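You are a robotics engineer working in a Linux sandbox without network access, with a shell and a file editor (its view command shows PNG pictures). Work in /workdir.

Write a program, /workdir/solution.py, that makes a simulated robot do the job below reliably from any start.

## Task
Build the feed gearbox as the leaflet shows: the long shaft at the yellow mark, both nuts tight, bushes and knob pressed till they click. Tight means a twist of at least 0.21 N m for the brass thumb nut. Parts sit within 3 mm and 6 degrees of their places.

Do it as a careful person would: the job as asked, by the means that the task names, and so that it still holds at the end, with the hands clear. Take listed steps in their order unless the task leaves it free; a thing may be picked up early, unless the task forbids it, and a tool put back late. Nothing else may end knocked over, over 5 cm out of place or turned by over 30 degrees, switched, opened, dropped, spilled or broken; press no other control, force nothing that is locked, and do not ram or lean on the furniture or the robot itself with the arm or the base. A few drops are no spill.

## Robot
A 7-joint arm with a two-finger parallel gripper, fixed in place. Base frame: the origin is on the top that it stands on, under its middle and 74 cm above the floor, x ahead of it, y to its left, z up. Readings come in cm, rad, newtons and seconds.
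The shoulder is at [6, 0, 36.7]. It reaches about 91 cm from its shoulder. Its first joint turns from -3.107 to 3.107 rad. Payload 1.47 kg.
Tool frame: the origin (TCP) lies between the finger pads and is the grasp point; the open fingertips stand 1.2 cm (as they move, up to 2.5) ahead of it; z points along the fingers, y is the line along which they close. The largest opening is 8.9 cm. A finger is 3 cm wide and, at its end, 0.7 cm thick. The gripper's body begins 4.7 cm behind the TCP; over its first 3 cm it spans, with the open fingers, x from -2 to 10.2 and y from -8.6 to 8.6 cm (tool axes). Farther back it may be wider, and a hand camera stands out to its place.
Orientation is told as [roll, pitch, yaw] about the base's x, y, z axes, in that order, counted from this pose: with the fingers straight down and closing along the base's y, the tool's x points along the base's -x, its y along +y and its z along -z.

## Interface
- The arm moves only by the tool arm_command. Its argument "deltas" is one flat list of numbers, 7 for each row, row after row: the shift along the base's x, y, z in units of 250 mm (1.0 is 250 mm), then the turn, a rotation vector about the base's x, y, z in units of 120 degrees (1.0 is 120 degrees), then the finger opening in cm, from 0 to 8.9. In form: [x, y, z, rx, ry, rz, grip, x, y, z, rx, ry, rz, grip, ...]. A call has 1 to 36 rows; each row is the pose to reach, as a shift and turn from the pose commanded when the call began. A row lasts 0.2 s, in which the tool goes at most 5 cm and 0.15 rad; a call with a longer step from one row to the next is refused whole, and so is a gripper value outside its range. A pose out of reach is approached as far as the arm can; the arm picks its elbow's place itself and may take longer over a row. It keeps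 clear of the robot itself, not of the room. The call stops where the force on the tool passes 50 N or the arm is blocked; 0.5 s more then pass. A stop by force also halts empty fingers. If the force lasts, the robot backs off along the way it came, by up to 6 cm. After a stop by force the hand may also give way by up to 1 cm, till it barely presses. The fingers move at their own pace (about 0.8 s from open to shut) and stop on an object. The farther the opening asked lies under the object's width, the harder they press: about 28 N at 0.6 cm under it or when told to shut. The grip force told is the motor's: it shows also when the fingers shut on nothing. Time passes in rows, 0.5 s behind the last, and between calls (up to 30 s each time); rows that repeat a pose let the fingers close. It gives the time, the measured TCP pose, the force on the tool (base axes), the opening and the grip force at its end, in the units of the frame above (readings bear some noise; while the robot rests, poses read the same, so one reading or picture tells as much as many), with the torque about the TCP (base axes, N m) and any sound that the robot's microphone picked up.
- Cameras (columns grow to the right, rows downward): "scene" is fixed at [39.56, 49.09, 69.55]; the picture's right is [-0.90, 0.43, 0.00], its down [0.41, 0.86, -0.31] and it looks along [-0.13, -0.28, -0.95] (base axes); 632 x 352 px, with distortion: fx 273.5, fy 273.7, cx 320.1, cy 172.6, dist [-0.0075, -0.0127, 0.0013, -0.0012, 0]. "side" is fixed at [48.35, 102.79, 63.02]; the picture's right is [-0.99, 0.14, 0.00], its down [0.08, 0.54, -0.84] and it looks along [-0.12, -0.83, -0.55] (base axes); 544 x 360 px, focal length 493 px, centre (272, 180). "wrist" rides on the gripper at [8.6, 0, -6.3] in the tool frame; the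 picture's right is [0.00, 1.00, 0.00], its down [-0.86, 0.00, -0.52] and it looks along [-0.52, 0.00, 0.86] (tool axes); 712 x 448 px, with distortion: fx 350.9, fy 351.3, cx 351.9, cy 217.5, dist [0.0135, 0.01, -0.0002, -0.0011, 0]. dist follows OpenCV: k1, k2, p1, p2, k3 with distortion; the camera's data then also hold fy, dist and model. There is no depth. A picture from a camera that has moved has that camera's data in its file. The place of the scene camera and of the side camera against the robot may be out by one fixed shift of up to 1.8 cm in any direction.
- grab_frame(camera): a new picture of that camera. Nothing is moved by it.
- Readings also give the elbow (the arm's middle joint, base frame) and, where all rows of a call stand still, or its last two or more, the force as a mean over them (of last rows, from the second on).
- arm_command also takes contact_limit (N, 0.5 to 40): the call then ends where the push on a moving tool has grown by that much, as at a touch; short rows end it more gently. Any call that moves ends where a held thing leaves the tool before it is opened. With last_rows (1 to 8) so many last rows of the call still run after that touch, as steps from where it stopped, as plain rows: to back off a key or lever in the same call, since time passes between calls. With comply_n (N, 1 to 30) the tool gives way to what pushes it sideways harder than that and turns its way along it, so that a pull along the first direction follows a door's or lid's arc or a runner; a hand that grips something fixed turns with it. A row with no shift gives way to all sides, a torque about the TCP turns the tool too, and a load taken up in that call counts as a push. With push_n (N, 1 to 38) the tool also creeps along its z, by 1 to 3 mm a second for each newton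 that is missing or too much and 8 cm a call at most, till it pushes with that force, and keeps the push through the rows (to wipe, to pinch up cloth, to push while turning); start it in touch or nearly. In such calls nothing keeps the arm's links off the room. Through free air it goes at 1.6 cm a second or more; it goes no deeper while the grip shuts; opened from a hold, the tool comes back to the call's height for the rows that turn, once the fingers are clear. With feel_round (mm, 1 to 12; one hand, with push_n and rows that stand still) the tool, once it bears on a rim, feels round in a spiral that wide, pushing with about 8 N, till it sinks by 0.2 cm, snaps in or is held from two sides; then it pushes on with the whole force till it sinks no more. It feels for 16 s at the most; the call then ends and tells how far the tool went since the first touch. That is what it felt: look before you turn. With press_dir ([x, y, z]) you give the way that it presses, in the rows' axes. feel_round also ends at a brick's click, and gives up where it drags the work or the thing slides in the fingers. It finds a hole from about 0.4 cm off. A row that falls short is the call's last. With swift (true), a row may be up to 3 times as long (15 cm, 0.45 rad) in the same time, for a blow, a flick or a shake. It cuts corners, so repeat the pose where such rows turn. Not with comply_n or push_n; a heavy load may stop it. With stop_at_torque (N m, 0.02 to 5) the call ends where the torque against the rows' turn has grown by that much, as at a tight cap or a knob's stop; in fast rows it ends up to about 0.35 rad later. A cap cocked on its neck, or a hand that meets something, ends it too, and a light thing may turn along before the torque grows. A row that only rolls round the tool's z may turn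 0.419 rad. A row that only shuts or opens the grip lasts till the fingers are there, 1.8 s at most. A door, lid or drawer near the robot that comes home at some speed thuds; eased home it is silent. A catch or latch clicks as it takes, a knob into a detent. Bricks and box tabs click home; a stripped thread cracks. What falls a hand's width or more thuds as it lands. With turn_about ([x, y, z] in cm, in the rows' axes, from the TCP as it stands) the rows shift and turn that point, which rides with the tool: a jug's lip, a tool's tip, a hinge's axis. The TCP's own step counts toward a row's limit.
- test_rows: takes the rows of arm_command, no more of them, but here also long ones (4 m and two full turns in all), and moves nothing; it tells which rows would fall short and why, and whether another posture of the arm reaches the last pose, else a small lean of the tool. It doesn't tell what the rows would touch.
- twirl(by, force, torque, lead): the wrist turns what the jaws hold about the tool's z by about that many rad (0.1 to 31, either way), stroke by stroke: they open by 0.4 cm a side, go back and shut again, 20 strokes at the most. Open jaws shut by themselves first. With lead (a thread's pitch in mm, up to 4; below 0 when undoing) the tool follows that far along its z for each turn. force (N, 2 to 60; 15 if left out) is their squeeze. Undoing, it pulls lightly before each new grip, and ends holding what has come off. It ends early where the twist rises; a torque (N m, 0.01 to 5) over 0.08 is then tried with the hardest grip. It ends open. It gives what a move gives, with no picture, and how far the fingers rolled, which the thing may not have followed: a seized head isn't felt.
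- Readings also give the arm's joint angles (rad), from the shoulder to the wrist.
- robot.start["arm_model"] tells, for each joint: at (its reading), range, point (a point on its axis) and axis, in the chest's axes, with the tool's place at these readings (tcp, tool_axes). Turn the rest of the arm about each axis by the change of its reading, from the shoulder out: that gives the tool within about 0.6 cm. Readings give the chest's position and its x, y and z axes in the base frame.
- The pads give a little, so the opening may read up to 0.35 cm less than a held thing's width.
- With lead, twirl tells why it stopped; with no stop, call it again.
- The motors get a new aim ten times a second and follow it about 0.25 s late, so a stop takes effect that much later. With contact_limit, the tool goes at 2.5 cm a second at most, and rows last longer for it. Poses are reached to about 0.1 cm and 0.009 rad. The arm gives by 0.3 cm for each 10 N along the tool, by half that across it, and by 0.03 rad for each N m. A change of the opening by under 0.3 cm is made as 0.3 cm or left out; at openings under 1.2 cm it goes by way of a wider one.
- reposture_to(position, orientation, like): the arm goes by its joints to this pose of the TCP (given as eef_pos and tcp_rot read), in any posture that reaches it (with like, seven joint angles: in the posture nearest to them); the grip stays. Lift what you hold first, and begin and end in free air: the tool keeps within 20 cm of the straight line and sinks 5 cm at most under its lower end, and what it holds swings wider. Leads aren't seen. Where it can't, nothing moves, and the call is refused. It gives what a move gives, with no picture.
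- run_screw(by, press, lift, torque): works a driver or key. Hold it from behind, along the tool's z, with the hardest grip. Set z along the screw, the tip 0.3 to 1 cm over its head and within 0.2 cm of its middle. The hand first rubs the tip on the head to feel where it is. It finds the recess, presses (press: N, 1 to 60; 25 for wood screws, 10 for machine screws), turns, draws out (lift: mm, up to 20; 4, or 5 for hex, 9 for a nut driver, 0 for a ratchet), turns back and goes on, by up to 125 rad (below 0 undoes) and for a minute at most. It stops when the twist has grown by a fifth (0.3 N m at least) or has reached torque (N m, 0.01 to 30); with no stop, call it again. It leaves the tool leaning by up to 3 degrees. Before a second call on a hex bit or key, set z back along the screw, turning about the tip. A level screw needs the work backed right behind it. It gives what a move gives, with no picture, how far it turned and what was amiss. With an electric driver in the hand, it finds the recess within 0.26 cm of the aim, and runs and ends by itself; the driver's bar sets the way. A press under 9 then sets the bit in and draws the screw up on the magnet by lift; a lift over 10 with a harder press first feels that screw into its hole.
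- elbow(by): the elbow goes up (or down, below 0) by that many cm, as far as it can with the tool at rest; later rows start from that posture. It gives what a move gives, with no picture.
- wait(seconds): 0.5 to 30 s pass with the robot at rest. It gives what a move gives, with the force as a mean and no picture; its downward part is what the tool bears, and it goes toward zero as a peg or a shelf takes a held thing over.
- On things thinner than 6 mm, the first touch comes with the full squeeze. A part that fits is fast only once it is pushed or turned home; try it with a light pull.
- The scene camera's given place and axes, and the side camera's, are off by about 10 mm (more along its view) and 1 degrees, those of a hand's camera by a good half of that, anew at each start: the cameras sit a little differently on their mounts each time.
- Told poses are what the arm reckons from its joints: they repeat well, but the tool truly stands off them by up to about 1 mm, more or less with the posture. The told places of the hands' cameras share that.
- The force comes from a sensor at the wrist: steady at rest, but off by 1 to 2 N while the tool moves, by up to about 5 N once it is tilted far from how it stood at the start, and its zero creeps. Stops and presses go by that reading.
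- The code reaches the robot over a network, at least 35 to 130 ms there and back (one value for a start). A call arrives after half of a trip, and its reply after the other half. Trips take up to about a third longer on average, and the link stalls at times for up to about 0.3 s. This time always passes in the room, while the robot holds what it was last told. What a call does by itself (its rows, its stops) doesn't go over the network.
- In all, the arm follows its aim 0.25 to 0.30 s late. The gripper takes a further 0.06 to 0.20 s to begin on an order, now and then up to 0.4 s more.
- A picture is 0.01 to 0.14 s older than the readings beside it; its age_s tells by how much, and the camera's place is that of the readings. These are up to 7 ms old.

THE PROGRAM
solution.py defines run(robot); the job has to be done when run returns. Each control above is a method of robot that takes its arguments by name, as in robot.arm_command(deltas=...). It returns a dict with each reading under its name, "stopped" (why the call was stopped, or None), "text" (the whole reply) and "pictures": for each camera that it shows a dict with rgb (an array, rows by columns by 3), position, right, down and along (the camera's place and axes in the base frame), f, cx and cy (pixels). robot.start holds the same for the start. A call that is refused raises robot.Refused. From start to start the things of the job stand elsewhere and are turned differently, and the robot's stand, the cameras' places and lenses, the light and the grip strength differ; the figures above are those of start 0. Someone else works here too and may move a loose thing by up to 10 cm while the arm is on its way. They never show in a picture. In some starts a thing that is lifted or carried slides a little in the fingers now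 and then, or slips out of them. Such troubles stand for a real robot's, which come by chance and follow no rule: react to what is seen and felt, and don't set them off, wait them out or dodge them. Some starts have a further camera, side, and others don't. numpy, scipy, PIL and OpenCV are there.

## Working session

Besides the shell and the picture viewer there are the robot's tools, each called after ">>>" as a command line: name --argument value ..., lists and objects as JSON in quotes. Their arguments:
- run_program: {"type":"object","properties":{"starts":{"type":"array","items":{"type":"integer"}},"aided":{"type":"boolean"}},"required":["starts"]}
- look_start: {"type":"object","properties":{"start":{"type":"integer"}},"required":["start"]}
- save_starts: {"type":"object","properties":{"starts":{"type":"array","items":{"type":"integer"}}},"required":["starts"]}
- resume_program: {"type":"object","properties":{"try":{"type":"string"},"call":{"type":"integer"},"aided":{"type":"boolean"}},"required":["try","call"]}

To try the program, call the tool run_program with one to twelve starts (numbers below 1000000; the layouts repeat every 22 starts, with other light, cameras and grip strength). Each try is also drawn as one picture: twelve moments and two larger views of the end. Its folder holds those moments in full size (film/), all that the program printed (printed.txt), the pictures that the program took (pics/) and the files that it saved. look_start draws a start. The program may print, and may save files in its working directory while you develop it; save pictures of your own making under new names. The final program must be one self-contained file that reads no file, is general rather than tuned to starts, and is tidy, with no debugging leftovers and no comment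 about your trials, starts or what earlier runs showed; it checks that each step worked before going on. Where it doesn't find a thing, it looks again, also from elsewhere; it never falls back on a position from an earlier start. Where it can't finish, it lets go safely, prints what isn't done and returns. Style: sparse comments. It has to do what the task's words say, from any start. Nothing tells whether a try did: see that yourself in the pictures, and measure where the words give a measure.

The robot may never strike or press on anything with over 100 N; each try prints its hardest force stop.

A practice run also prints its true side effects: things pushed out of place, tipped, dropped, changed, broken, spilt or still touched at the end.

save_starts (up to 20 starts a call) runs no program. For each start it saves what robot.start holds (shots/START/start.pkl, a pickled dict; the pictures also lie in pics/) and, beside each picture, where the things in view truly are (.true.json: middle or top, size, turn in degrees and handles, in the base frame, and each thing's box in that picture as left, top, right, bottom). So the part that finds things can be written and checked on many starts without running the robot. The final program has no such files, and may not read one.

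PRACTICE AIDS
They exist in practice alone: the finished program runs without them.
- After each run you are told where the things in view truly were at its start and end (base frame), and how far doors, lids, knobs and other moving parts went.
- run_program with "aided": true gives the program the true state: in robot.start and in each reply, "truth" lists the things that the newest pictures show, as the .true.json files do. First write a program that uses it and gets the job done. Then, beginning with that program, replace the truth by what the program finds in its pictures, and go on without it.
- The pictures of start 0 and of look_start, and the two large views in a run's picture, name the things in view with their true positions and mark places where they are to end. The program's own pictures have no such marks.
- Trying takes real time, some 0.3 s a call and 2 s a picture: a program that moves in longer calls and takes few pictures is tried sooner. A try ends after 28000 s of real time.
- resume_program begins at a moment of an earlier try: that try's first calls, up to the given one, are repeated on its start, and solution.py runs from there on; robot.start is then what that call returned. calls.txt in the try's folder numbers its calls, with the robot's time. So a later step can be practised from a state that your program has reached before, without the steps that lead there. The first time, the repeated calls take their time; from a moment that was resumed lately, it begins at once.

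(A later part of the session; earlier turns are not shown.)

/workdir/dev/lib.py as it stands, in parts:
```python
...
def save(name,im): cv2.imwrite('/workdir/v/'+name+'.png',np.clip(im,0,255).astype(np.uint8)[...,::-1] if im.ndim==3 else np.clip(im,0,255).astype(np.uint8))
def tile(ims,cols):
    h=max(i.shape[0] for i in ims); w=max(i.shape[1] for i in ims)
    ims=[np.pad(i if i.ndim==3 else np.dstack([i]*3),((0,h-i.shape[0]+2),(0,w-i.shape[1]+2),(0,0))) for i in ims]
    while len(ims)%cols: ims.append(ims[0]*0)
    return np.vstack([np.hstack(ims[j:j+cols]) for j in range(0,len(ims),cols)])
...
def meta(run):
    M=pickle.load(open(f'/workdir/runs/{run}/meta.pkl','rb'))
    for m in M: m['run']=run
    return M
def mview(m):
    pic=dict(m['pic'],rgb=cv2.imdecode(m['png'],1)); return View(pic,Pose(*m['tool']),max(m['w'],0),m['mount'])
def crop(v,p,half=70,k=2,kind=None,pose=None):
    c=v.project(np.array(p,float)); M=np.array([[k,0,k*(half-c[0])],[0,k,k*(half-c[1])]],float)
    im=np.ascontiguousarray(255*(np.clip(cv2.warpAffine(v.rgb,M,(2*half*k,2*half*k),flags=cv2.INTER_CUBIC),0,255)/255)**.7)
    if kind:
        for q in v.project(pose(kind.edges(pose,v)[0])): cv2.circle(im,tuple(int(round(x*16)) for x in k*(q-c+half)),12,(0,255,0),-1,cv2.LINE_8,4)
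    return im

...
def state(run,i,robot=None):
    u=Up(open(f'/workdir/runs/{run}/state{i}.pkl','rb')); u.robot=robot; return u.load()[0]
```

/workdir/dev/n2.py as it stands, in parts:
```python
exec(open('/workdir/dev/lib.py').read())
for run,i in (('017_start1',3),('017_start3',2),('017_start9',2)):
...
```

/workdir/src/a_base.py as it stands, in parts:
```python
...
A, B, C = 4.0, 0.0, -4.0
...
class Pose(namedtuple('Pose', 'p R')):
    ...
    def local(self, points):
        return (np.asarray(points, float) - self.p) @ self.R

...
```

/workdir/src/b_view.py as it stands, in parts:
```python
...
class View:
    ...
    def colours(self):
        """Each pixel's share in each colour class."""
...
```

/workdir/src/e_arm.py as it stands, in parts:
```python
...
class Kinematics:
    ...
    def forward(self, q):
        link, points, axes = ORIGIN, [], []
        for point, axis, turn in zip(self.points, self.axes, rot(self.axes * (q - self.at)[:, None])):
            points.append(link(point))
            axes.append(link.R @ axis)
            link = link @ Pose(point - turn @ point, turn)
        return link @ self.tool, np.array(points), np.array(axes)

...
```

>>> run_program --starts '[0,2,4,6,7,8,10,11,12,17]' --aided true

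```text
start 0: the program ran to its end; ended at 504 s after 347 calls; force stops 0; side effects: none; picture: runs/018_start0/film.png
truly, at the start (base frame, cm): long gear shaft middle [62.2, 33.2, 5.1], turned -135.0 degrees; shaft washer middle [32.5, 3.5, 2.1], turned -135.0 degrees; short gear shaft middle [65.6, 36.6, 4.0], turned -135.0 degrees; shaft washer middle [28.6, -0.3, 2.1], turned -135.0 degrees; short gear shaft middle [58.8, 29.9, 4.0], turned -135.0 degrees; shaft washer middle [24.7, -4.2, 2.1], turned -135.0 degrees; small gear middle [26.5, 18.8, 0.8], turned -117.0 degrees; large gear middle [18.2, 5.5, 0.8], turned -172.0 degrees; small gear middle [48.3, 35.8, 0.8], turned 136.0 degrees; large gear middle [37.9, 7.8, 0.8], turned -36.0 degrees; gear spacer middle [44.4, 19.3, 0.8], turned -43.0 degrees; gear spacer middle [54.4, 17.6, 0.8], turned 134.0 degrees; gear bridge middle [32.4, 33.4, 0.5], turned -162.0 degrees; flanged bush middle [68.9, 46.2, 1.2], turned 105.0 degrees; flanged bush middle [57.7, 38.2, 1.2], turned -163.0 degrees; flanged bush middle [48.9, 23.5, 1.2], turned 72.0 degrees
truly, at the end (base frame, cm): long gear shaft middle [62.2, 33.2, 5.1], turned -135.0 degrees; shaft washer middle [32.5, 3.6, 2.1], turned -126.0 degrees; short gear shaft middle [58.8, 37.8, 0.6], turned -81.0 degrees; shaft washer middle [28.6, -0.3, 2.1], turned -135.0 degrees; short gear shaft middle [58.8, 29.9, 4.0], turned -135.0 degrees; shaft washer middle [24.7, -4.2, 2.1], turned -135.0 degrees; small gear middle [26.5, 18.8, 0.8], turned -117.0 degrees; large gear middle [18.2, 5.5, 0.8], turned -172.0 degrees; small gear middle [49.4, 34.4, 0.8], turned 136.0 degrees; large gear middle [45.1, 9.5, 0.8], turned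 -113.0 degrees; gear spacer middle [53.3, 10.6, 0.8], turned 137.0 degrees; gear spacer middle [54.4, 17.6, 0.8], turned 134.0 degrees; gear bridge middle [32.3, 33.4, 0.5], turned -160.0 degrees; flanged bush middle [68.9, 46.2, 1.2], turned 105.0 degrees; flanged bush middle [55.8, 39.1, 1.1], turned -172.0 degrees; flanged bush middle [48.9, 23.5, 1.2], turned 72.0 degrees

start 2: the program ran to its end; ended at 471 s after 318 calls; force stops 0; side effects: none; picture: runs/018_start2/film.png
truly, at the start (base frame, cm): long gear shaft middle [62.2, 33.2, 5.1], turned -135.0 degrees; shaft washer middle [32.5, 3.5, 2.1], turned -135.0 degrees; short gear shaft middle [65.6, 36.6, 4.0], turned -135.0 degrees; shaft washer middle [28.6, -0.3, 2.1], turned -135.0 degrees; short gear shaft middle [58.8, 29.9, 4.0], turned -135.0 degrees; shaft washer middle [24.7, -4.2, 2.1], turned -135.0 degrees; small gear middle [20.3, 14.9, 0.8], turned 152.0 degrees; large gear middle [23.3, 5.3, 0.8], turned -60.0 degrees; small gear middle [51.1, 35.0, 0.8], turned 18.0 degrees; large gear middle [29.6, 10.9, 0.8], turned -117.0 degrees; gear spacer middle [31.4, 46.5, 0.8], turned -165.0 degrees; gear spacer middle [44.6, 18.9, 0.8], turned -124.0 degrees; gear bridge middle [32.3, 32.2, 0.5], turned -172.0 degrees; flanged bush middle [72.1, 36.1, 1.2], turned -139.0 degrees; flanged bush middle [49.9, 40.9, 1.2], turned -132.0 degrees; flanged bush middle [51.7, 16.0, 1.2], turned -127.0 degrees
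truly, at the end (base frame, cm): long gear shaft middle [62.0, 24.8, 0.6], turned -68.0 degrees; shaft washer middle [32.5, 3.5, 2.1], turned -135.0 degrees; short gear shaft middle [65.6, 36.6, 4.0], turned -135.0 degrees; shaft washer middle [28.6, -0.3, 2.1], turned -135.0 degrees; short gear shaft middle [58.8, 29.9, 4.0], turned -135.0 degrees; shaft washer middle [25.8, -4.3, 1.9], turned -121.0 degrees; small gear middle [14.4, 11.9, 0.8], turned 83.0 degrees; large gear middle [23.3, 5.3, 0.8], turned -60.0 degrees; small gear middle [51.1, 35.0, 0.8], turned 18.0 degrees; large gear middle [29.6, 10.9, 0.8], turned -117.0 degrees; gear spacer middle [31.4, 46.5, 0.8], turned -165.0 degrees; gear spacer middle [48.2, 12.6, 0.8], turned -117.0 degrees; gear bridge middle [32.3, 32.1, 0.5], turned -172.0 degrees; flanged bush middle [72.1, 36.1, 1.2], turned -139.0 degrees; flanged bush middle [49.9, 40.9, 1.2], turned -132.0 degrees; flanged bush middle [53.1, 16.5, 1.1], turned -90.0 degrees

start 4: the program ran to its end; ended at 428 s after 300 calls; force stops 0; side effects: gear nut on the floor; picture: runs/018_start4/film.png
truly, at the start (base frame, cm): long gear shaft middle [72.4, -15.5, 5.1], turned 180.0 degrees; shaft washer middle [30.4, -15.5, 2.1], turned 180.0 degrees; short gear shaft middle [77.2, -15.5, 4.1], turned 180.0 degrees; shaft washer middle [24.9, -15.5, 2.1], turned 180.0 degrees; short gear shaft middle [67.6, -15.5, 4.1], turned 180.0 degrees; shaft washer middle [19.4, -15.5, 2.1], turned 180.0 degrees; small gear middle [26.3, -1.1, 0.8], turned -35.0 degrees; large gear middle [16.8, -5.8, 0.8], turned -147.0 degrees; small gear middle [62.9, -7.1, 0.8], turned -17.0 degrees; large gear middle [43.9, -18.7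, 0.8], turned 64.0 degrees; gear spacer middle [71.5, 1.8, 0.8], turned 13.0 degrees; gear spacer middle [58.8, 12.3, 0.8], turned -78.0 degrees; gear bridge middle [47.4, 1.8, 0.5], turned 170.0 degrees; flanged bush middle [85.8, -11.0, 1.2], turned 159.0 degrees; flanged bush middle [65.5, -1.1, 1.2], turned 82.0 degrees; flanged bush middle [69.4, -5.5, 1.2], turned -98.0 degrees
truly, at the end (base frame, cm): long gear shaft middle [72.4, -15.5, 5.1], turned 180.0 degrees; shaft washer middle [30.4, -15.5, 2.1], turned 180.0 degrees; short gear shaft middle [77.2, -15.5, 4.1], turned 180.0 degrees; shaft washer middle [27.6, -16.9, 1.1], turned -51.0 degrees; short gear shaft middle [67.6, -15.6, 4.1], turned 169.0 degrees; shaft washer middle [19.4, -15.5, 2.1], turned 180.0 degrees; small gear middle [26.3, -1.1, 0.8], turned -35.0 degrees; large gear middle [16.8, -5.8, 0.8], turned -147.0 degrees; small gear middle [63.2, -7.0, 0.8], turned -18.0 degrees; large gear middle [43.7, -19.0, 0.8], turned 64.0 degrees; gear spacer middle [71.5, 1.8, 0.8], turned 13.0 degrees; gear spacer middle [51.4, 7.7, 0.8], turned -86.0 degrees; gear bridge middle [47.2, 0.3, 0.5], turned 173.0 degrees; flanged bush middle [85.8, -11.0, 1.2], turned 159.0 degrees; flanged bush middle [58.6, 0.7, 1.2], turned 98.0 degrees; flanged bush middle [69.4, -5.5, 1.2], turned -98.0 degrees

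start 6: the program ran to its end; ended at 509 s after 340 calls; force stops 0; side effects: gear nut on the floor; picture: runs/018_start6/film.png
truly, at the start (base frame, cm): long gear shaft middle [62.1, 40.2, 5.1], turned -135.0 degrees; shaft washer middle [32.5, 10.5, 2.1], turned -135.0 degrees; short gear shaft middle [65.5, 43.6, 4.1], turned -135.0 degrees; shaft washer middle [28.6, 6.6, 2.1], turned -135.0 degrees; short gear shaft middle [58.7, 36.8, 4.1], turned -135.0 degrees; shaft washer middle [24.7, 2.7, 2.1], turned -135.0 degrees; small gear middle [22.3, 18.7, 0.8], turned -110.0 degrees; large gear middle [16.9, 11.4, 0.8], turned -157.0 degrees; small gear middle [59.4, 43.7, 0.8], turned -45.0 degrees; large gear middle [38.5, 17.0, 0.8], turned 69.0 degrees; gear spacer middle [47.8, 58.3, 0.8], turned -89.0 degrees; gear spacer middle [27.4, -6.1, 0.8], turned -104.0 degrees; gear bridge middle [28.0, 34.3, 0.5], turned 3.0 degrees; flanged bush middle [71.7, 44.2, 1.2], turned -109.0 degrees; flanged bush middle [47.3, 51.2, 1.2], turned -39.0 degrees; flanged bush middle [52.4, 34.0, 1.2], turned -56.0 degrees
truly, at the end (base frame, cm): long gear shaft middle [62.1, 40.2, 5.1], turned -135.0 degrees; shaft washer middle [32.5, 10.5, 2.1], turned -135.0 degrees; short gear shaft middle [65.5, 43.6, 4.1], turned -135.0 degrees; shaft washer middle [28.6, 6.6, 2.1], turned -135.0 degrees; short gear shaft middle [52.4, 31.9, 0.6], turned -41.0 degrees; shaft washer middle [27.0, 0.1, 0.7], turned -176.0 degrees; small gear middle [22.3, 18.7, 0.8], turned -112.0 degrees; large gear middle [20.2, 14.7, 0.8], turned -162.0 degrees; small gear middle [67.5, 56.0, 0.8], turned 102.0 degrees; large gear middle [38.5, 17.0, 0.8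], turned 69.0 degrees; gear spacer middle [47.8, 58.3, 0.8], turned -89.0 degrees; gear spacer middle [26.9, -6.2, 0.8], turned -90.0 degrees; gear bridge middle [27.9, 34.4, 0.5], turned 3.0 degrees; flanged bush middle [71.7, 44.2, 1.2], turned -109.0 degrees; flanged bush middle [47.3, 51.2, 1.2], turned -39.0 degrees; flanged bush middle [53.8, 40.8, 1.2], turned -54.0 degrees

start 7: the program ran to its end; ended at 520 s after 352 calls; force stops 0; side effects: none; picture: runs/018_start7/film.png
truly, at the start (base frame, cm): long gear shaft middle [65.7, 36.7, 5.1], turned -135.0 degrees; shaft washer middle [36.0, 7.0, 2.1], turned -135.0 degrees; short gear shaft middle [69.1, 40.1, 4.1], turned -135.0 degrees; shaft washer middle [32.1, 3.1, 2.1], turned -135.0 degrees; short gear shaft middle [62.3, 33.3, 4.1], turned -135.0 degrees; shaft washer middle [28.2, -0.8, 2.1], turned -135.0 degrees; small gear middle [20.6, 23.0, 0.8], turned 127.0 degrees; large gear middle [17.7, 6.3, 0.8], turned -134.0 degrees; small gear middle [38.4, 38.9, 0.8], turned -8.0 degrees; large gear middle [32.9, 25.2, 0.8], turned 121.0 degrees; gear spacer middle [45.1, 54.1, 0.8], turned 120.0 degrees; gear spacer middle [44.0, 17.9, 0.8], turned 112.0 degrees; gear bridge middle [44.8, 9.7, 0.5], turned 45.0 degrees; flanged bush middle [64.8, 51.6, 1.2], turned -54.0 degrees; flanged bush middle [56.5, 29.9, 1.2], turned -35.0 degrees; flanged bush middle [58.8, 40.7, 1.2], turned 81.0 degrees
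truly, at the end (base frame, cm): long gear shaft middle [74.3, 34.7, 0.6], turned -157.0 degrees; shaft washer middle [36.0, 7.0, 2.1], turned -135.0 degrees; short gear shaft middle [69.1, 40.1, 4.1], turned -135.0 degrees; shaft washer middle [32.1, 3.1, 2.1], turned -135.0 degrees; short gear shaft middle [62.3, 33.3, 4.1], turned -135.0 degrees; shaft washer middle [30.3, -2.0, 1.1], turned -128.0 degrees; small gear middle [21.1, 23.6, 0.8], turned 124.0 degrees; large gear middle [17.7, 6.3, 0.8], turned -134.0 degrees; small gear middle [38.4, 38.9, 0.8], turned -8.0 degrees; large gear middle [33.0, 25.3, 0.8], turned 121.0 degrees; gear spacer middle [44.4, 55.5, 0.8], turned 128.0 degrees; gear spacer middle [44.0, 17.9, 0.8], turned 112.0 degrees; gear bridge middle [45.0, 9.4, 0.5], turned 45.0 degrees; flanged bush middle [64.8, 51.6, 1.2], turned -54.0 degrees; flanged bush middle [56.5, 29.9, 1.2], turned -35.0 degrees; flanged bush middle [60.5, 35.9, 1.1], turned 51.0 degrees

start 8: the program ran to its end; ended at 420 s after 271 calls; force stops 0; side effects: small gear on the floor; picture: runs/018_start8/film.png
truly, at the start (base frame, cm): long gear shaft middle [72.4, -15.5, 5.1], turned 180.0 degrees; shaft washer middle [30.4, -15.5, 2.1], turned 180.0 degrees; short gear shaft middle [77.2, -15.5, 4.1], turned 180.0 degrees; shaft washer middle [24.9, -15.5, 2.1], turned 180.0 degrees; short gear shaft middle [67.6, -15.5, 4.1], turned 180.0 degrees; shaft washer middle [19.4, -15.5, 2.1], turned 180.0 degrees; small gear middle [34.9, -8.7, 0.8], turned -155.0 degrees; large gear middle [20.0, 0.5, 0.8], turned -156.0 degrees; small gear middle [74.2, -9.0, 0.8], turned -101.0 degrees; large gear middle [27.7, -9.2, 0.8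], turned 7.0 degrees; gear spacer middle [67.6, 11.5, 0.8], turned -151.0 degrees; gear spacer middle [38.7, -14.4, 0.8], turned -166.0 degrees; gear bridge middle [48.9, 6.1, 0.5], turned 34.0 degrees; flanged bush middle [86.1, -5.7, 1.2], turned -5.0 degrees; flanged bush middle [67.3, 7.1, 1.2], turned 17.0 degrees; flanged bush middle [63.4, -7.4, 1.2], turned 105.0 degrees
truly, at the end (base frame, cm): long gear shaft middle [72.4, -15.5, 5.1], turned 180.0 degrees; shaft washer middle [30.4, -15.5, 2.1], turned 180.0 degrees; short gear shaft middle [77.2, -15.5, 4.1], turned 180.0 degrees; shaft washer middle [24.9, -15.5, 2.1], turned 180.0 degrees; short gear shaft middle [67.6, -15.5, 4.1], turned 169.0 degrees; shaft washer middle [19.3, -15.5, 2.1], turned 179.0 degrees; small gear middle [22.7, 38.5, -73.2], turned 30.0 degrees; large gear middle [20.1, 0.5, 0.8], turned -157.0 degrees; small gear middle [74.2, -9.0, 0.8], turned -101.0 degrees; large gear middle [27.7, -9.2, 0.8], turned 7.0 degrees; gear spacer middle [60.3, 7.6, 0.8], turned 25.0 degrees; gear spacer middle [38.7, -14.4, 0.8], turned -166.0 degrees; gear bridge middle [49.1, 5.8, 0.5], turned 36.0 degrees; flanged bush middle [86.1, -5.7, 1.2], turned -5.0 degrees; flanged bush middle [67.3, 7.1, 1.2], turned 17.0 degrees; flanged bush middle [71.0, -11.2, 1.2], turned 14.0 degrees

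start 10: the program ran to its end; ended at 485 s after 332 calls; force stops 0; side effects: none; picture: runs/018_start10/film.png
truly, at the start (base frame, cm): long gear shaft middle [62.2, 33.2, 5.1], turned -135.0 degrees; shaft washer middle [32.5, 3.5, 2.1], turned -135.0 degrees; short gear shaft middle [65.6, 36.6, 4.0], turned -135.0 degrees; shaft washer middle [28.6, -0.3, 2.1], turned -135.0 degrees; short gear shaft middle [58.8, 29.9, 4.0], turned -135.0 degrees; shaft washer middle [24.7, -4.2, 2.1], turned -135.0 degrees; small gear middle [20.2, 19.6, 0.8], turned -126.0 degrees; large gear middle [18.8, 5.6, 0.8], turned -116.0 degrees; small gear middle [51.2, 24.9, 0.8], turned -81.0 degrees; large gear middle [29.4, 8.8, 0.8], turned 37.0 degrees; gear spacer middle [38.1, 46.4, 0.8], turned -117.0 degrees; gear spacer middle [31.9, 23.8, 0.8], turned -26.0 degrees; gear bridge middle [32.2, 30.1, 0.5], turned -135.0 degrees; flanged bush middle [75.6, 43.0, 1.2], turned -34.0 degrees; flanged bush middle [44.0, 36.6, 1.2], turned 29.0 degrees; flanged bush middle [53.5, 39.5, 1.2], turned -104.0 degrees
truly, at the end (base frame, cm): long gear shaft middle [62.2, 33.2, 5.1], turned -135.0 degrees; shaft washer middle [32.5, 3.5, 2.1], turned -135.0 degrees; short gear shaft middle [65.6, 36.7, 4.0], turned -124.0 degrees; shaft washer middle [28.6, -2.6, 1.1], turned -98.0 degrees; short gear shaft middle [58.8, 29.9, 4.0], turned -135.0 degrees; shaft washer middle [24.7, -4.2, 2.1], turned -135.0 degrees; small gear middle [20.2, 19.6, 0.8], turned -126.0 degrees; large gear middle [18.8, 5.6, 0.8], turned -116.0 degrees; small gear middle [50.3, 23.7, 0.8], turned -66.0 degrees; large gear middle [29.4, 8.8, 0.8], turned 37.0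 degrees; gear spacer middle [39.9, 51.2, 0.8], turned 68.0 degrees; gear spacer middle [31.9, 23.8, 0.8], turned -26.0 degrees; gear bridge middle [32.0, 30.0, 0.5], turned -136.0 degrees; flanged bush middle [75.6, 43.0, 1.2], turned -34.0 degrees; flanged bush middle [44.0, 36.6, 1.2], turned 29.0 degrees; flanged bush middle [53.1, 38.1, 1.1], turned -77.0 degrees

start 11: the program ran to its end; ended at 504 s after 348 calls; force stops 0; side effects: gear nut on the floor; picture: runs/018_start11/film.png
truly, at the start (base frame, cm): long gear shaft middle [62.2, 33.2, 5.1], turned -135.0 degrees; shaft washer middle [32.5, 3.5, 2.1], turned -135.0 degrees; short gear shaft middle [65.6, 36.6, 4.0], turned -135.0 degrees; shaft washer middle [28.6, -0.4, 2.1], turned -135.0 degrees; short gear shaft middle [58.8, 29.8, 4.0], turned -135.0 degrees; shaft washer middle [24.7, -4.2, 2.1], turned -135.0 degrees; small gear middle [25.4, 15.6, 0.8], turned -76.0 degrees; large gear middle [17.6, -1.0, 0.8], turned -102.0 degrees; small gear middle [42.2, 42.9, 0.8], turned 159.0 degrees; large gear middle [29.6, 9.3, 0.8], turned 152.0 degrees; gear spacer middle [49.9, 35.8, 0.8], turned 78.0 degrees; gear spacer middle [42.4, 8.7, 0.8], turned 78.0 degrees; gear bridge middle [32.2, 30.1, 0.5], turned -135.0 degrees; flanged bush middle [53.2, 49.7, 1.2], turned 56.0 degrees; flanged bush middle [47.1, 39.7, 1.2], turned -131.0 degrees; flanged bush middle [55.7, 25.5, 1.2], turned 0.0 degrees
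truly, at the end (base frame, cm): long gear shaft middle [62.2, 33.2, 5.1], turned -135.0 degrees; shaft washer middle [32.5, 3.5, 2.1], turned -135.0 degrees; short gear shaft middle [65.6, 36.6, 4.0], turned -135.0 degrees; shaft washer middle [28.6, -0.4, 2.1], turned -135.0 degrees; short gear shaft middle [63.1, 26.1, 0.6], turned -5.0 degrees; shaft washer middle [21.6, -0.5, 0.2], turned -80.0 degrees; small gear middle [25.4, 15.6, 0.8], turned -76.0 degrees; large gear middle [17.6, -1.0, 0.8], turned -102.0 degrees; small gear middle [42.9, 43.0, 0.8], turned 159.0 degrees; large gear middle [37.2, 10.0, 1.0], turned 47.0 degrees; gear spacer middle [50.8, 37.2, 0.8], turned -137.0 degrees; gear spacer middle [42.4, 8.7, 0.8], turned 78.0 degrees; gear bridge middle [32.1, 30.1, 0.5], turned -135.0 degrees; flanged bush middle [53.2, 49.7, 1.2], turned 56.0 degrees; flanged bush middle [47.1, 39.7, 1.2], turned -131.0 degrees; flanged bush middle [54.9, 17.0, 1.1], turned -118.0 degrees

start 12: the program ran to its end; ended at 474 s after 315 calls; force stops 0; side effects: none; picture: runs/018_start12/film.png
truly, at the start (base frame, cm): long gear shaft middle [72.5, -15.5, 5.1], turned 180.0 degrees; shaft washer middle [30.5, -15.5, 2.1], turned 180.0 degrees; short gear shaft middle [77.3, -15.5, 4.1], turned 180.0 degrees; shaft washer middle [25.0, -15.5, 2.1], turned 180.0 degrees; short gear shaft middle [67.7, -15.5, 4.1], turned 180.0 degrees; shaft washer middle [19.5, -15.5, 2.1], turned 180.0 degrees; small gear middle [33.9, 2.2, 0.8], turned -165.0 degrees; large gear middle [18.7, 2.5, 0.8], turned 163.0 degrees; small gear middle [70.1, -9.1, 0.8], turned -131.0 degrees; large gear middle [30.0, -5.6, 0.8], turned -168.0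 degrees; gear spacer middle [65.2, 9.1, 0.8], turned -121.0 degrees; gear spacer middle [45.0, 11.7, 0.8], turned 5.0 degrees; gear bridge middle [49.5, 1.4, 0.5], turned 172.0 degrees; flanged bush middle [82.4, 0.0, 1.2], turned -69.0 degrees; flanged bush middle [74.5, 4.8, 1.2], turned 75.0 degrees; flanged bush middle [63.8, -3.3, 1.2], turned -135.0 degrees
truly, at the end (base frame, cm): long gear shaft middle [72.5, -15.5, 5.1], turned 180.0 degrees; shaft washer middle [30.5, -15.5, 2.1], turned 180.0 degrees; short gear shaft middle [77.3, -15.5, 4.1], turned 180.0 degrees; shaft washer middle [20.7, -19.7, 0.2], turned 159.0 degrees; short gear shaft middle [67.7, -15.5, 4.1], turned 169.0 degrees; shaft washer middle [19.5, -15.5, 2.1], turned 180.0 degrees; small gear middle [34.7, -8.1, 0.8], turned 164.0 degrees; large gear middle [18.7, 2.5, 0.8], turned 163.0 degrees; small gear middle [70.1, -9.1, 0.8], turned -131.0 degrees; large gear middle [22.6, -5.1, 0.8], turned -16.0 degrees; gear spacer middle [65.2, 9.1, 0.8], turned -121.0 degrees; gear spacer middle [43.6, 15.4, 0.8], turned 35.0 degrees; gear bridge middle [49.5, 1.2, 0.5], turned 171.0 degrees; flanged bush middle [82.4, 0.0, 1.2], turned -69.0 degrees; flanged bush middle [74.5, 4.8, 1.2], turned 75.0 degrees; flanged bush middle [63.8, -3.5, 1.2], turned -132.0 degrees

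start 17: the program ran to its end; ended at 491 s after 333 calls; force stops 0; side effects: none; picture: runs/018_start17/film.png
truly, at the start (base frame, cm): long gear shaft middle [62.2, 33.2, 5.1], turned -135.0 degrees; shaft washer middle [32.5, 3.5, 2.1], turned -135.0 degrees; short gear shaft middle [65.6, 36.6, 4.0], turned -135.0 degrees; shaft washer middle [28.6, -0.4, 2.1], turned -135.0 degrees; short gear shaft middle [58.8, 29.8, 4.0], turned -135.0 degrees; shaft washer middle [24.7, -4.2, 2.1], turned -135.0 degrees; small gear middle [29.1, 22.0, 0.8], turned -126.0 degrees; large gear middle [21.6, 18.0, 0.8], turned -163.0 degrees; small gear middle [57.0, 34.6, 0.8], turned -124.0 degrees; large gear middle [28.6, 9.0, 0.8], turned -167.0 degrees; gear spacer middle [50.6, 33.3, 0.8], turned 118.0 degrees; gear spacer middle [20.0, 0.8, 0.8], turned -6.0 degrees; gear bridge middle [29.6, 37.6, 0.5], turned -152.0 degrees; flanged bush middle [76.4, 41.6, 1.2], turned -105.0 degrees; flanged bush middle [66.3, 30.4, 1.2], turned -128.0 degrees; flanged bush middle [45.3, 43.4, 1.2], turned -41.0 degrees
truly, at the end (base frame, cm): long gear shaft middle [62.2, 33.2, 5.1], turned -135.0 degrees; shaft washer middle [33.2, 2.9, 2.0], turned -132.0 degrees; short gear shaft middle [65.6, 36.6, 4.0], turned -135.0 degrees; shaft washer middle [28.6, -0.4, 2.1], turned -135.0 degrees; short gear shaft middle [52.7, 26.6, 0.6], turned -127.0 degrees; shaft washer middle [24.7, -4.2, 2.1], turned -135.0 degrees; small gear middle [32.8, 25.0, 1.3], turned 8.0 degrees; large gear middle [21.6, 18.0, 0.8], turned -163.0 degrees; small gear middle [57.0, 34.6, 0.8], turned -124.0 degrees; large gear middle [29.8, 9.4, 0.8], turned -167.0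 degrees; gear spacer middle [50.6, 33.3, 0.8], turned 118.0 degrees; gear spacer middle [13.2, -0.9, 1.0], turned 154.0 degrees; gear bridge middle [29.4, 37.5, 0.5], turned -152.0 degrees; flanged bush middle [76.4, 41.6, 1.2], turned -105.0 degrees; flanged bush middle [66.3, 30.4, 1.2], turned -128.0 degrees; flanged bush middle [42.7, 49.2, 1.2], turned 86.0 degrees
```

```bash
cd /workdir; for s in 0 2 4 6 7 8 10 11 12 17; do echo "-- $s"; grep "drop \|TROUBLE\|left the tool\|====" runs/018_start$s/log.txt | cut -c1-150 | sed 's/^   //' | grep -v "drop \(bush\|washer\|spacer\|knob\|large\|bridge\|.* shaft\)"; done
```

```text
-- 0
==== step 0 bush after call 40 wall 12:46:20
drop thumb nut [49.79, 44.27, 13.17] 3.71 9.63
drop small gear [48.25, 35.83, 13.28] 5.40 14.41
==== step 1 bush after call 236 wall 12:52:41
-- 2
==== step 0 bush after call 41 wall 12:46:29
TROUBLE the spacer is not where it was
drop thumb nut [19.1, 23.53, 13.22] 10.77 9.56
drop small gear [20.34, 15.03, 13.28] 5.08 9.33
==== step 1 bush after call 229 wall 12:52:28
-- 4
==== step 0 bush after call 41 wall 12:46:22
TROUBLE the spacer is not where it was
drop thumb nut [46.5, 15.85, 13.18] 3.55 14.71
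drop small gear [62.84, -7.08, 13.29] 9.21 14.36
==== step 1 bush after call 228 wall 12:52:20
-- 6
==== step 0 bush after call 40 wall 12:45:51
TROUBLE the bush is not where it was
drop thumb nut [51.57, 45.09, 13.22] 10.95 8.52
drop small gear [59.42, 43.81, 13.28] 6.47 7.98
==== step 1 bush after call 228 wall 12:52:45
-- 7
==== step 0 bush after call 41 wall 12:45:44
#94 arm_  t154 p[45.02, 54.01, 15.27] yaw-130.0 F[-0.5, 0.0, -0.7] Tz-0.01 w1.16 q stopped in row 6: the held thing left the tool
TROUBLE the spacer slipped out of the fingers
drop thumb nut [50.26, 41.0, 13.18] 4.79 0.23
drop small gear [20.6, 23.1, 13.26] 6.37 5.10
TROUBLE something is in the way of the large gear
==== step 1 bush after call 227 wall 12:52:06
-- 8
==== step 0 bush after call 40 wall 12:46:27
drop thumb nut [30.14, 12.62, 13.18] 9.32 0.30
drop small gear [35.06, -8.73, 13.31] 9.20 11.83
==== step 1 bush after call 234 wall 12:53:01
TROUBLE there is no place to look from
-- 10
==== step 0 bush after call 41 wall 12:45:34
drop thumb nut [47.35, 51.31, 13.15] 3.82 8.84
drop small gear [51.17, 25.01, 13.32] 3.60 6.42
#191 arm_  t304 p[32.18, 30.18, 13.5] yaw-135.2 F[0.0, -0.4, 0.0] Tz-0.02 w2.15 q stopped in row 5: the held thing left the tool
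TROUBLE the bridge slipped out of the fingers
==== step 1 bush after call 239 wall 12:52:03
-- 11
==== step 0 bush after call 40 wall 12:45:33
drop thumb nut [33.05, 42.97, 13.19] 9.18 13.07
drop small gear [42.26, 42.97, 13.3] 3.55 5.51
==== step 1 bush after call 235 wall 12:52:01
-- 12
==== step 0 bush after call 41 wall 12:46:22
drop thumb nut [38.19, 9.3, 13.13] 10.15 6.01
TROUBLE the knob is not where it was
drop small gear [33.82, 2.17, 13.28] 4.04 14.89
==== step 1 bush after call 229 wall 12:52:28
-- 17
==== step 0 bush after call 41 wall 12:46:20
drop thumb nut [54.13, 46.31, 13.18] 3.86 0.60
drop small gear [29.08, 21.97, 13.31] 6.36 3.57
==== step 1 bush after call 236 wall 12:52:48
TROUBLE there is no place to look from
```

```bash
cd /workdir && cat > dev/n3.py <<'EOF'
exec(open('/workdir/dev/lib.py').read())
ims=[]
for s in (0,2,4,6,7,8,10,11,12,17):
    M=meta(f'018_start{s}'); A=[m for m in M if m['tag']=='around']
    row=[]
    for i in range(0,len(A),4):
        m=A[i+1]; c=m['cloud']; big=np.ptp(c,axis=0).max()
        im=crop(mview(m),c.mean(0),60,1) if big<7.5 else cv2.resize(crop(mview(m),c.mean(0),120,1),(120,120),interpolation=cv2.INTER_AREA)
        cv2.putText(im,f'{s}.{m["n"]}',(2,12),0,.4,(255,255,255)); row.append(im)
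    row+=[row[0]*0]*(11-len(row)); ims+=row
save('drops',tile(ims,11))
EOF
python dev/n3.py
```

```text
(no output)
```

View /workdir/v/drops.png

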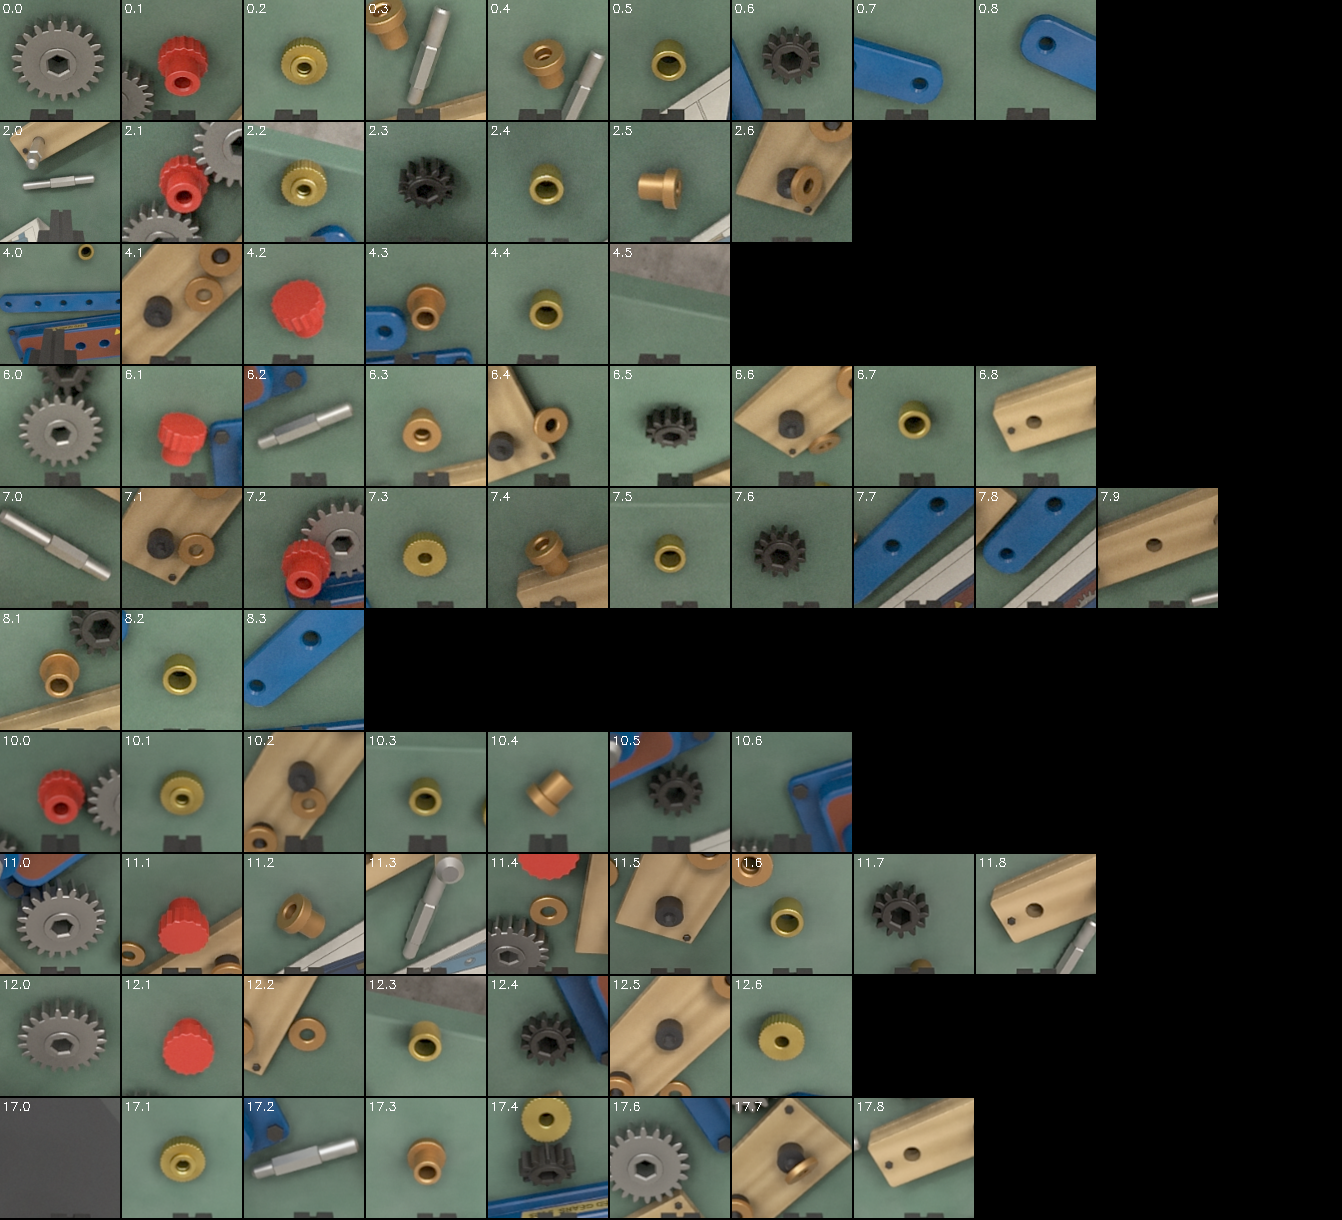

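```bash
cd /workdir && cat > dev/n4.py <<'EOF'
exec(open('/workdir/dev/lib.py').read())
M=meta('018_start17'); A=[m for m in M if m['tag']=='around']
for t in A[-1]['truth']+A[-8]['truth']+A[-16]['truth']: print({k:v for k,v in t.items() if k!='box'})
ims=[]
pal=np.array([[0,90,0],[128,128,128],[255,255,0],[220,190,140],[255,120,0],[130,40,20],[255,0,0],[0,0,255]],float)
for s,ns in ((2,(1,5,6)),(7,(1,4)),(10,(1,2)),(11,(1,3)),(17,(7,))):
    A=[m for m in meta(f'018_start{s}') if m['tag']=='around']
    for n in ns:
        for m in [m for m in A if m['n']==n][:4:1]:
            v=mview(m); p=m['cloud'].mean(0); ims.append(crop(v,p,50,1)); v.rgb=np.float32(v.colours@pal); ims.append(crop(v,p,50,1))
save('cls',tile(ims,16))
J=state('018_start17',0); K=J.arm.kinematics
t,P,Ax=K.forward(np.array([0,.4,0,2,0,.8,0])); print(t.p,t.R.round(2)); print(t.local(P).round(1),(Ax@t.R).round(2))
EOF
python dev/n4.py
```

```text
{'name': 'long gear shaft', 'centre': [62.2, 33.2, 5.1], 'size': [1.1, 1.3, 9.0], 'yaw': -135.0, 'tilt': 0, 'foot_top_z': [0.6, 9.6]}
{'name': 'shaft washer', 'centre': [33.2, 2.9, 2.0], 'size': [2.4, 2.4, 0.4], 'yaw': -132.0, 'tilt': 52, 'foot_top_z': [0.8, 3.1]}
{'name': 'short gear shaft', 'centre': [65.6, 36.6, 4.0], 'size': [1.1, 1.3, 6.9], 'yaw': -135.0, 'tilt': 0, 'foot_top_z': [0.6, 7.5]}
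{'name': 'shaft washer', 'centre': [28.6, -0.4, 2.1], 'size': [2.4, 2.4, 0.4], 'yaw': -135.0, 'tilt': 0, 'foot_top_z': [1.9, 2.3]}
{'name': 'short gear shaft', 'centre': [52.7, 26.6, 0.6], 'size': [1.1, 1.3, 6.9], 'yaw': -127.0, 'tilt': 90, 'foot_top_z': [0.0, 1.1]}
{'name': 'shaft washer', 'centre': [24.7, -4.2, 2.1], 'size': [2.4, 2.4, 0.4], 'yaw': -135.0, 'tilt': 0, 'foot_top_z': [1.9, 2.3]}
{'name': 'small gear', 'centre': [32.8, 25.0, 1.3], 'size': [3.4, 3.4, 1.6], 'yaw': 8.0, 'tilt': 27, 'foot_top_z': [-0.5, 3.1]}
{'name': 'large gear', 'centre': [21.6, 18.0, 0.8], 'size': [5.4, 5.4, 1.6], 'yaw': -163.0, 'tilt': 0, 'foot_top_z': [0.0, 1.6]}
{'name': 'small gear', 'centre': [57.0, 34.6, 0.8], 'size': [3.4, 3.4, 1.6], 'yaw': -124.0, 'tilt': 0, 'foot_top_z': [0.0, 1.6]}
{'name': 'large gear', 'centre': [29.8, 9.4, 0.8], 'size': [5.4, 5.4, 1.6], 'yaw': -167.0, 'tilt': 0, 'foot_top_z': [0.0, 1.6]}
{'name': 'gear spacer', 'centre': [50.6, 33.3, 0.8], 'size': [2.0, 2.0, 1.6], 'yaw': 118.0, 'tilt': 0, 'foot_top_z': [0.0, 1.6]}
{'name': 'gear spacer', 'centre': [13.2, -0.9, 1.0], 'size': [2.0, 2.0, 1.6], 'yaw': 154.0, 'tilt': 90, 'foot_top_z': [-0.2, 2.2]}
{'name': 'gear bridge', 'centre': [29.4, 37.5, 0.5], 'size': [20.0, 3.0, 1.0], 'yaw': -152.0, 'tilt': 0, 'foot_top_z': [0.0, 1.0]}
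{'name': 'flanged bush', 'centre': [76.4, 41.6, 1.2], 'size': [2.4, 2.4, 2.3], 'yaw': -105.0, 'tilt': 0, 'foot_top_z': [0.0, 2.3]}
{'name': 'flanged bush', 'centre': [66.3, 30.4, 1.2], 'size': [2.4, 2.4, 2.3], 'yaw': -128.0, 'tilt': 0, 'foot_top_z': [0.0, 2.3]}
{'name': 'flanged bush', 'centre': [42.7, 49.2, 1.2], 'size': [2.4, 2.4, 2.3], 'yaw': 86.0, 'tilt': 180, 'foot_top_z': [0.0, 2.3]}
{'name': 'long gear shaft', 'centre': [62.2, 33.2, 5.1], 'size': [1.1, 1.3, 9.0], 'yaw': -135.0, 'tilt': 0, 'foot_top_z': [0.6, 9.6]}
{'name': 'shaft washer', 'centre': [33.2, 2.9, 2.0], 'size': [2.4, 2.4, 0.4], 'yaw': -132.0, 'tilt': 52, 'foot_top_z': [0.8, 3.1]}
{'name': 'short gear shaft', 'centre': [65.6, 36.6, 4.0], 'size': [1.1, 1.3, 6.9], 'yaw': -135.0, 'tilt': 0, 'foot_top_z': [0.6, 7.5]}
{'name': 'shaft washer', 'centre': [28.6, -0.4, 2.1], 'size': [2.4, 2.4, 0.4], 'yaw': -135.0, 'tilt': 0, 'foot_top_z': [1.9, 2.3]}
{'name': 'short gear shaft', 'centre': [52.7, 26.6, 0.6], 'size': [1.1, 1.3, 6.9], 'yaw': -127.0, 'tilt': 90, 'foot_top_z': [0.0, 1.1]}
{'name': 'shaft washer', 'centre': [24.7, -4.2, 2.1], 'size': [2.4, 2.4, 0.4], 'yaw': -135.0, 'tilt': 0, 'foot_top_z': [1.9, 2.3]}
{'name': 'small gear', 'centre': [32.8, 25.0, 1.3], 'size': [3.4, 3.4, 1.6], 'yaw': 8.0, 'tilt': 27, 'foot_top_z': [-0.5, 3.1]}
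{'name': 'large gear', 'centre': [21.6, 18.0, 0.8], 'size': [5.4, 5.4, 1.6], 'yaw': -163.0, 'tilt': 0, 'foot_top_z': [0.0, 1.6]}
{'name': 'small gear', 'centre': [57.0, 34.6, 0.8], 'size': [3.4, 3.4, 1.6], 'yaw': -124.0, 'tilt': 0, 'foot_top_z': [0.0, 1.6]}
{'name': 'large gear', 'centre': [29.8, 9.4, 0.8], 'size': [5.4, 5.4, 1.6], 'yaw': -167.0, 'tilt': 0, 'foot_top_z': [0.0, 1.6]}
{'name': 'gear spacer', 'centre': [50.6, 33.3, 0.8], 'size': [2.0, 2.0, 1.6], 'yaw': 118.0, 'tilt': 0, 'foot_top_z': [0.0, 1.6]}
{'name': 'gear spacer', 'centre': [13.2, -0.9, 1.0], 'size': [2.0, 2.0, 1.6], 'yaw': 154.0, 'tilt': 90, 'foot_top_z': [-0.2, 2.2]}
{'name': 'gear bridge', 'centre': [29.4, 37.5, 0.5], 'size': [20.0, 3.0, 1.0], 'yaw': -152.0, 'tilt': 0, 'foot_top_z': [0.0, 1.0]}
{'name': 'flanged bush', 'centre': [76.4, 41.6, 1.2], 'size': [2.4, 2.4, 2.3], 'yaw': -105.0, 'tilt': 0, 'foot_top_z': [0.0, 2.3]}
{'name': 'flanged bush', 'centre': [66.3, 30.4, 1.2], 'size': [2.4, 2.4, 2.3], 'yaw': -128.0, 'tilt': 0, 'foot_top_z': [0.0, 2.3]}
{'name': 'flanged bush', 'centre': [42.7, 49.2, 1.2], 'size': [2.4, 2.4, 2.3], 'yaw': 86.0, 'tilt': 180, 'foot_top_z': [0.0, 2.3]}
{'name': 'long gear shaft', 'centre': [62.2, 33.2, 5.1], 'size': [1.1, 1.3, 9.0], 'yaw': -135.0, 'tilt': 0, 'foot_top_z': [0.6, 9.6]}
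{'name': 'shaft washer', 'centre': [33.2, 2.9, 2.0], 'size': [2.4, 2.4, 0.4], 'yaw': -132.0, 'tilt': 52, 'foot_top_z': [0.8, 3.1]}
{'name': 'short gear shaft', 'centre': [65.6, 36.6, 4.0], 'size': [1.1, 1.3, 6.9], 'yaw': -135.0, 'tilt': 0, 'foot_top_z': [0.6, 7.5]}
{'name': 'shaft washer', 'centre': [28.6, -0.4, 2.1], 'size': [2.4, 2.4, 0.4], 'yaw': -135.0, 'tilt': 0, 'foot_top_z': [1.9, 2.3]}
{'name': 'short gear shaft', 'centre': [52.7, 26.6, 0.6], 'size': [1.1, 1.3, 6.9], 'yaw': -127.0, 'tilt': 90, 'foot_top_z': [0.0, 1.1]}
{'name': 'shaft washer', 'centre': [24.7, -4.2, 2.1], 'size': [2.4, 2.4, 0.4], 'yaw': -135.0, 'tilt': 0, 'foot_top_z': [1.9, 2.3]}
{'name': 'small gear', 'centre': [32.8, 25.0, 1.3], 'size': [3.4, 3.4, 1.6], 'yaw': 8.0, 'tilt': 27, 'foot_top_z': [-0.5, 3.1]}
{'name': 'large gear', 'centre': [21.6, 18.0, 0.8], 'size': [5.4, 5.4, 1.6], 'yaw': -163.0, 'tilt': 0, 'foot_top_z': [0.0, 1.6]}
{'name': 'small gear', 'centre': [57.0, 34.6, 0.8], 'size': [3.4, 3.4, 1.6], 'yaw': -124.0, 'tilt': 0, 'foot_top_z': [0.0, 1.6]}
{'name': 'large gear', 'centre': [29.8, 9.4, 0.8], 'size': [5.4, 5.4, 1.6], 'yaw': -167.0, 'tilt': 0, 'foot_top_z': [0.0, 1.6]}
{'name': 'gear spacer', 'centre': [50.6, 33.3, 0.8], 'size': [2.0, 2.0, 1.6], 'yaw': 118.0, 'tilt': 0, 'foot_top_z': [0.0, 1.6]}
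{'name': 'gear spacer', 'centre': [13.2, -0.9, 1.0], 'size': [2.0, 2.0, 1.6], 'yaw': 154.0, 'tilt': 90, 'foot_top_z': [-0.2, 2.2]}
{'name': 'gear bridge', 'centre': [29.4, 37.5, 0.5], 'size': [20.0, 3.0, 1.0], 'yaw': -152.0, 'tilt': 0, 'foot_top_z': [0.0, 1.0]}
{'name': 'flanged bush', 'centre': [76.4, 41.6, 1.2], 'size': [2.4, 2.4, 2.3], 'yaw': -105.0, 'tilt': 0, 'foot_top_z': [0.0, 2.3]}
{'name': 'flanged bush', 'centre': [66.3, 30.4, 1.2], 'size': [2.4, 2.4, 2.3], 'yaw': -128.0, 'tilt': 0, 'foot_top_z': [0.0, 2.3]}
{'name': 'flanged bush', 'centre': [42.7, 49.2, 1.2], 'size': [2.4, 2.4, 2.3], 'yaw': 86.0, 'tilt': 180, 'foot_top_z': [0.0, 2.3]}
[ 5.72353201e+01 -3.13005846e-02  1.65519101e+01] [[ 1.    0.   -0.06]
 [ 0.   -1.   -0.  ]
 [-0.06  0.   -1.  ]]
[[-52.3  -0.  -17.1]
 [-52.3  -0.  -17.1]
 [-42.5  -0.  -44.7]
 [-37.6  -0.  -43. ]
 [ -7.6  -0.  -24.7]
 [ -7.6  -0.  -24.7]
 [  0.   -0.  -15. ]] [[-0.06  0.   -1.  ]
 [ 0.   -1.   -0.  ]
 [ 0.33  0.   -0.94]
 [ 0.   -1.   -0.  ]
 [ 0.72  0.    0.7 ]
 [ 0.   -1.   -0.  ]
 [-0.    0.    1.  ]]
```

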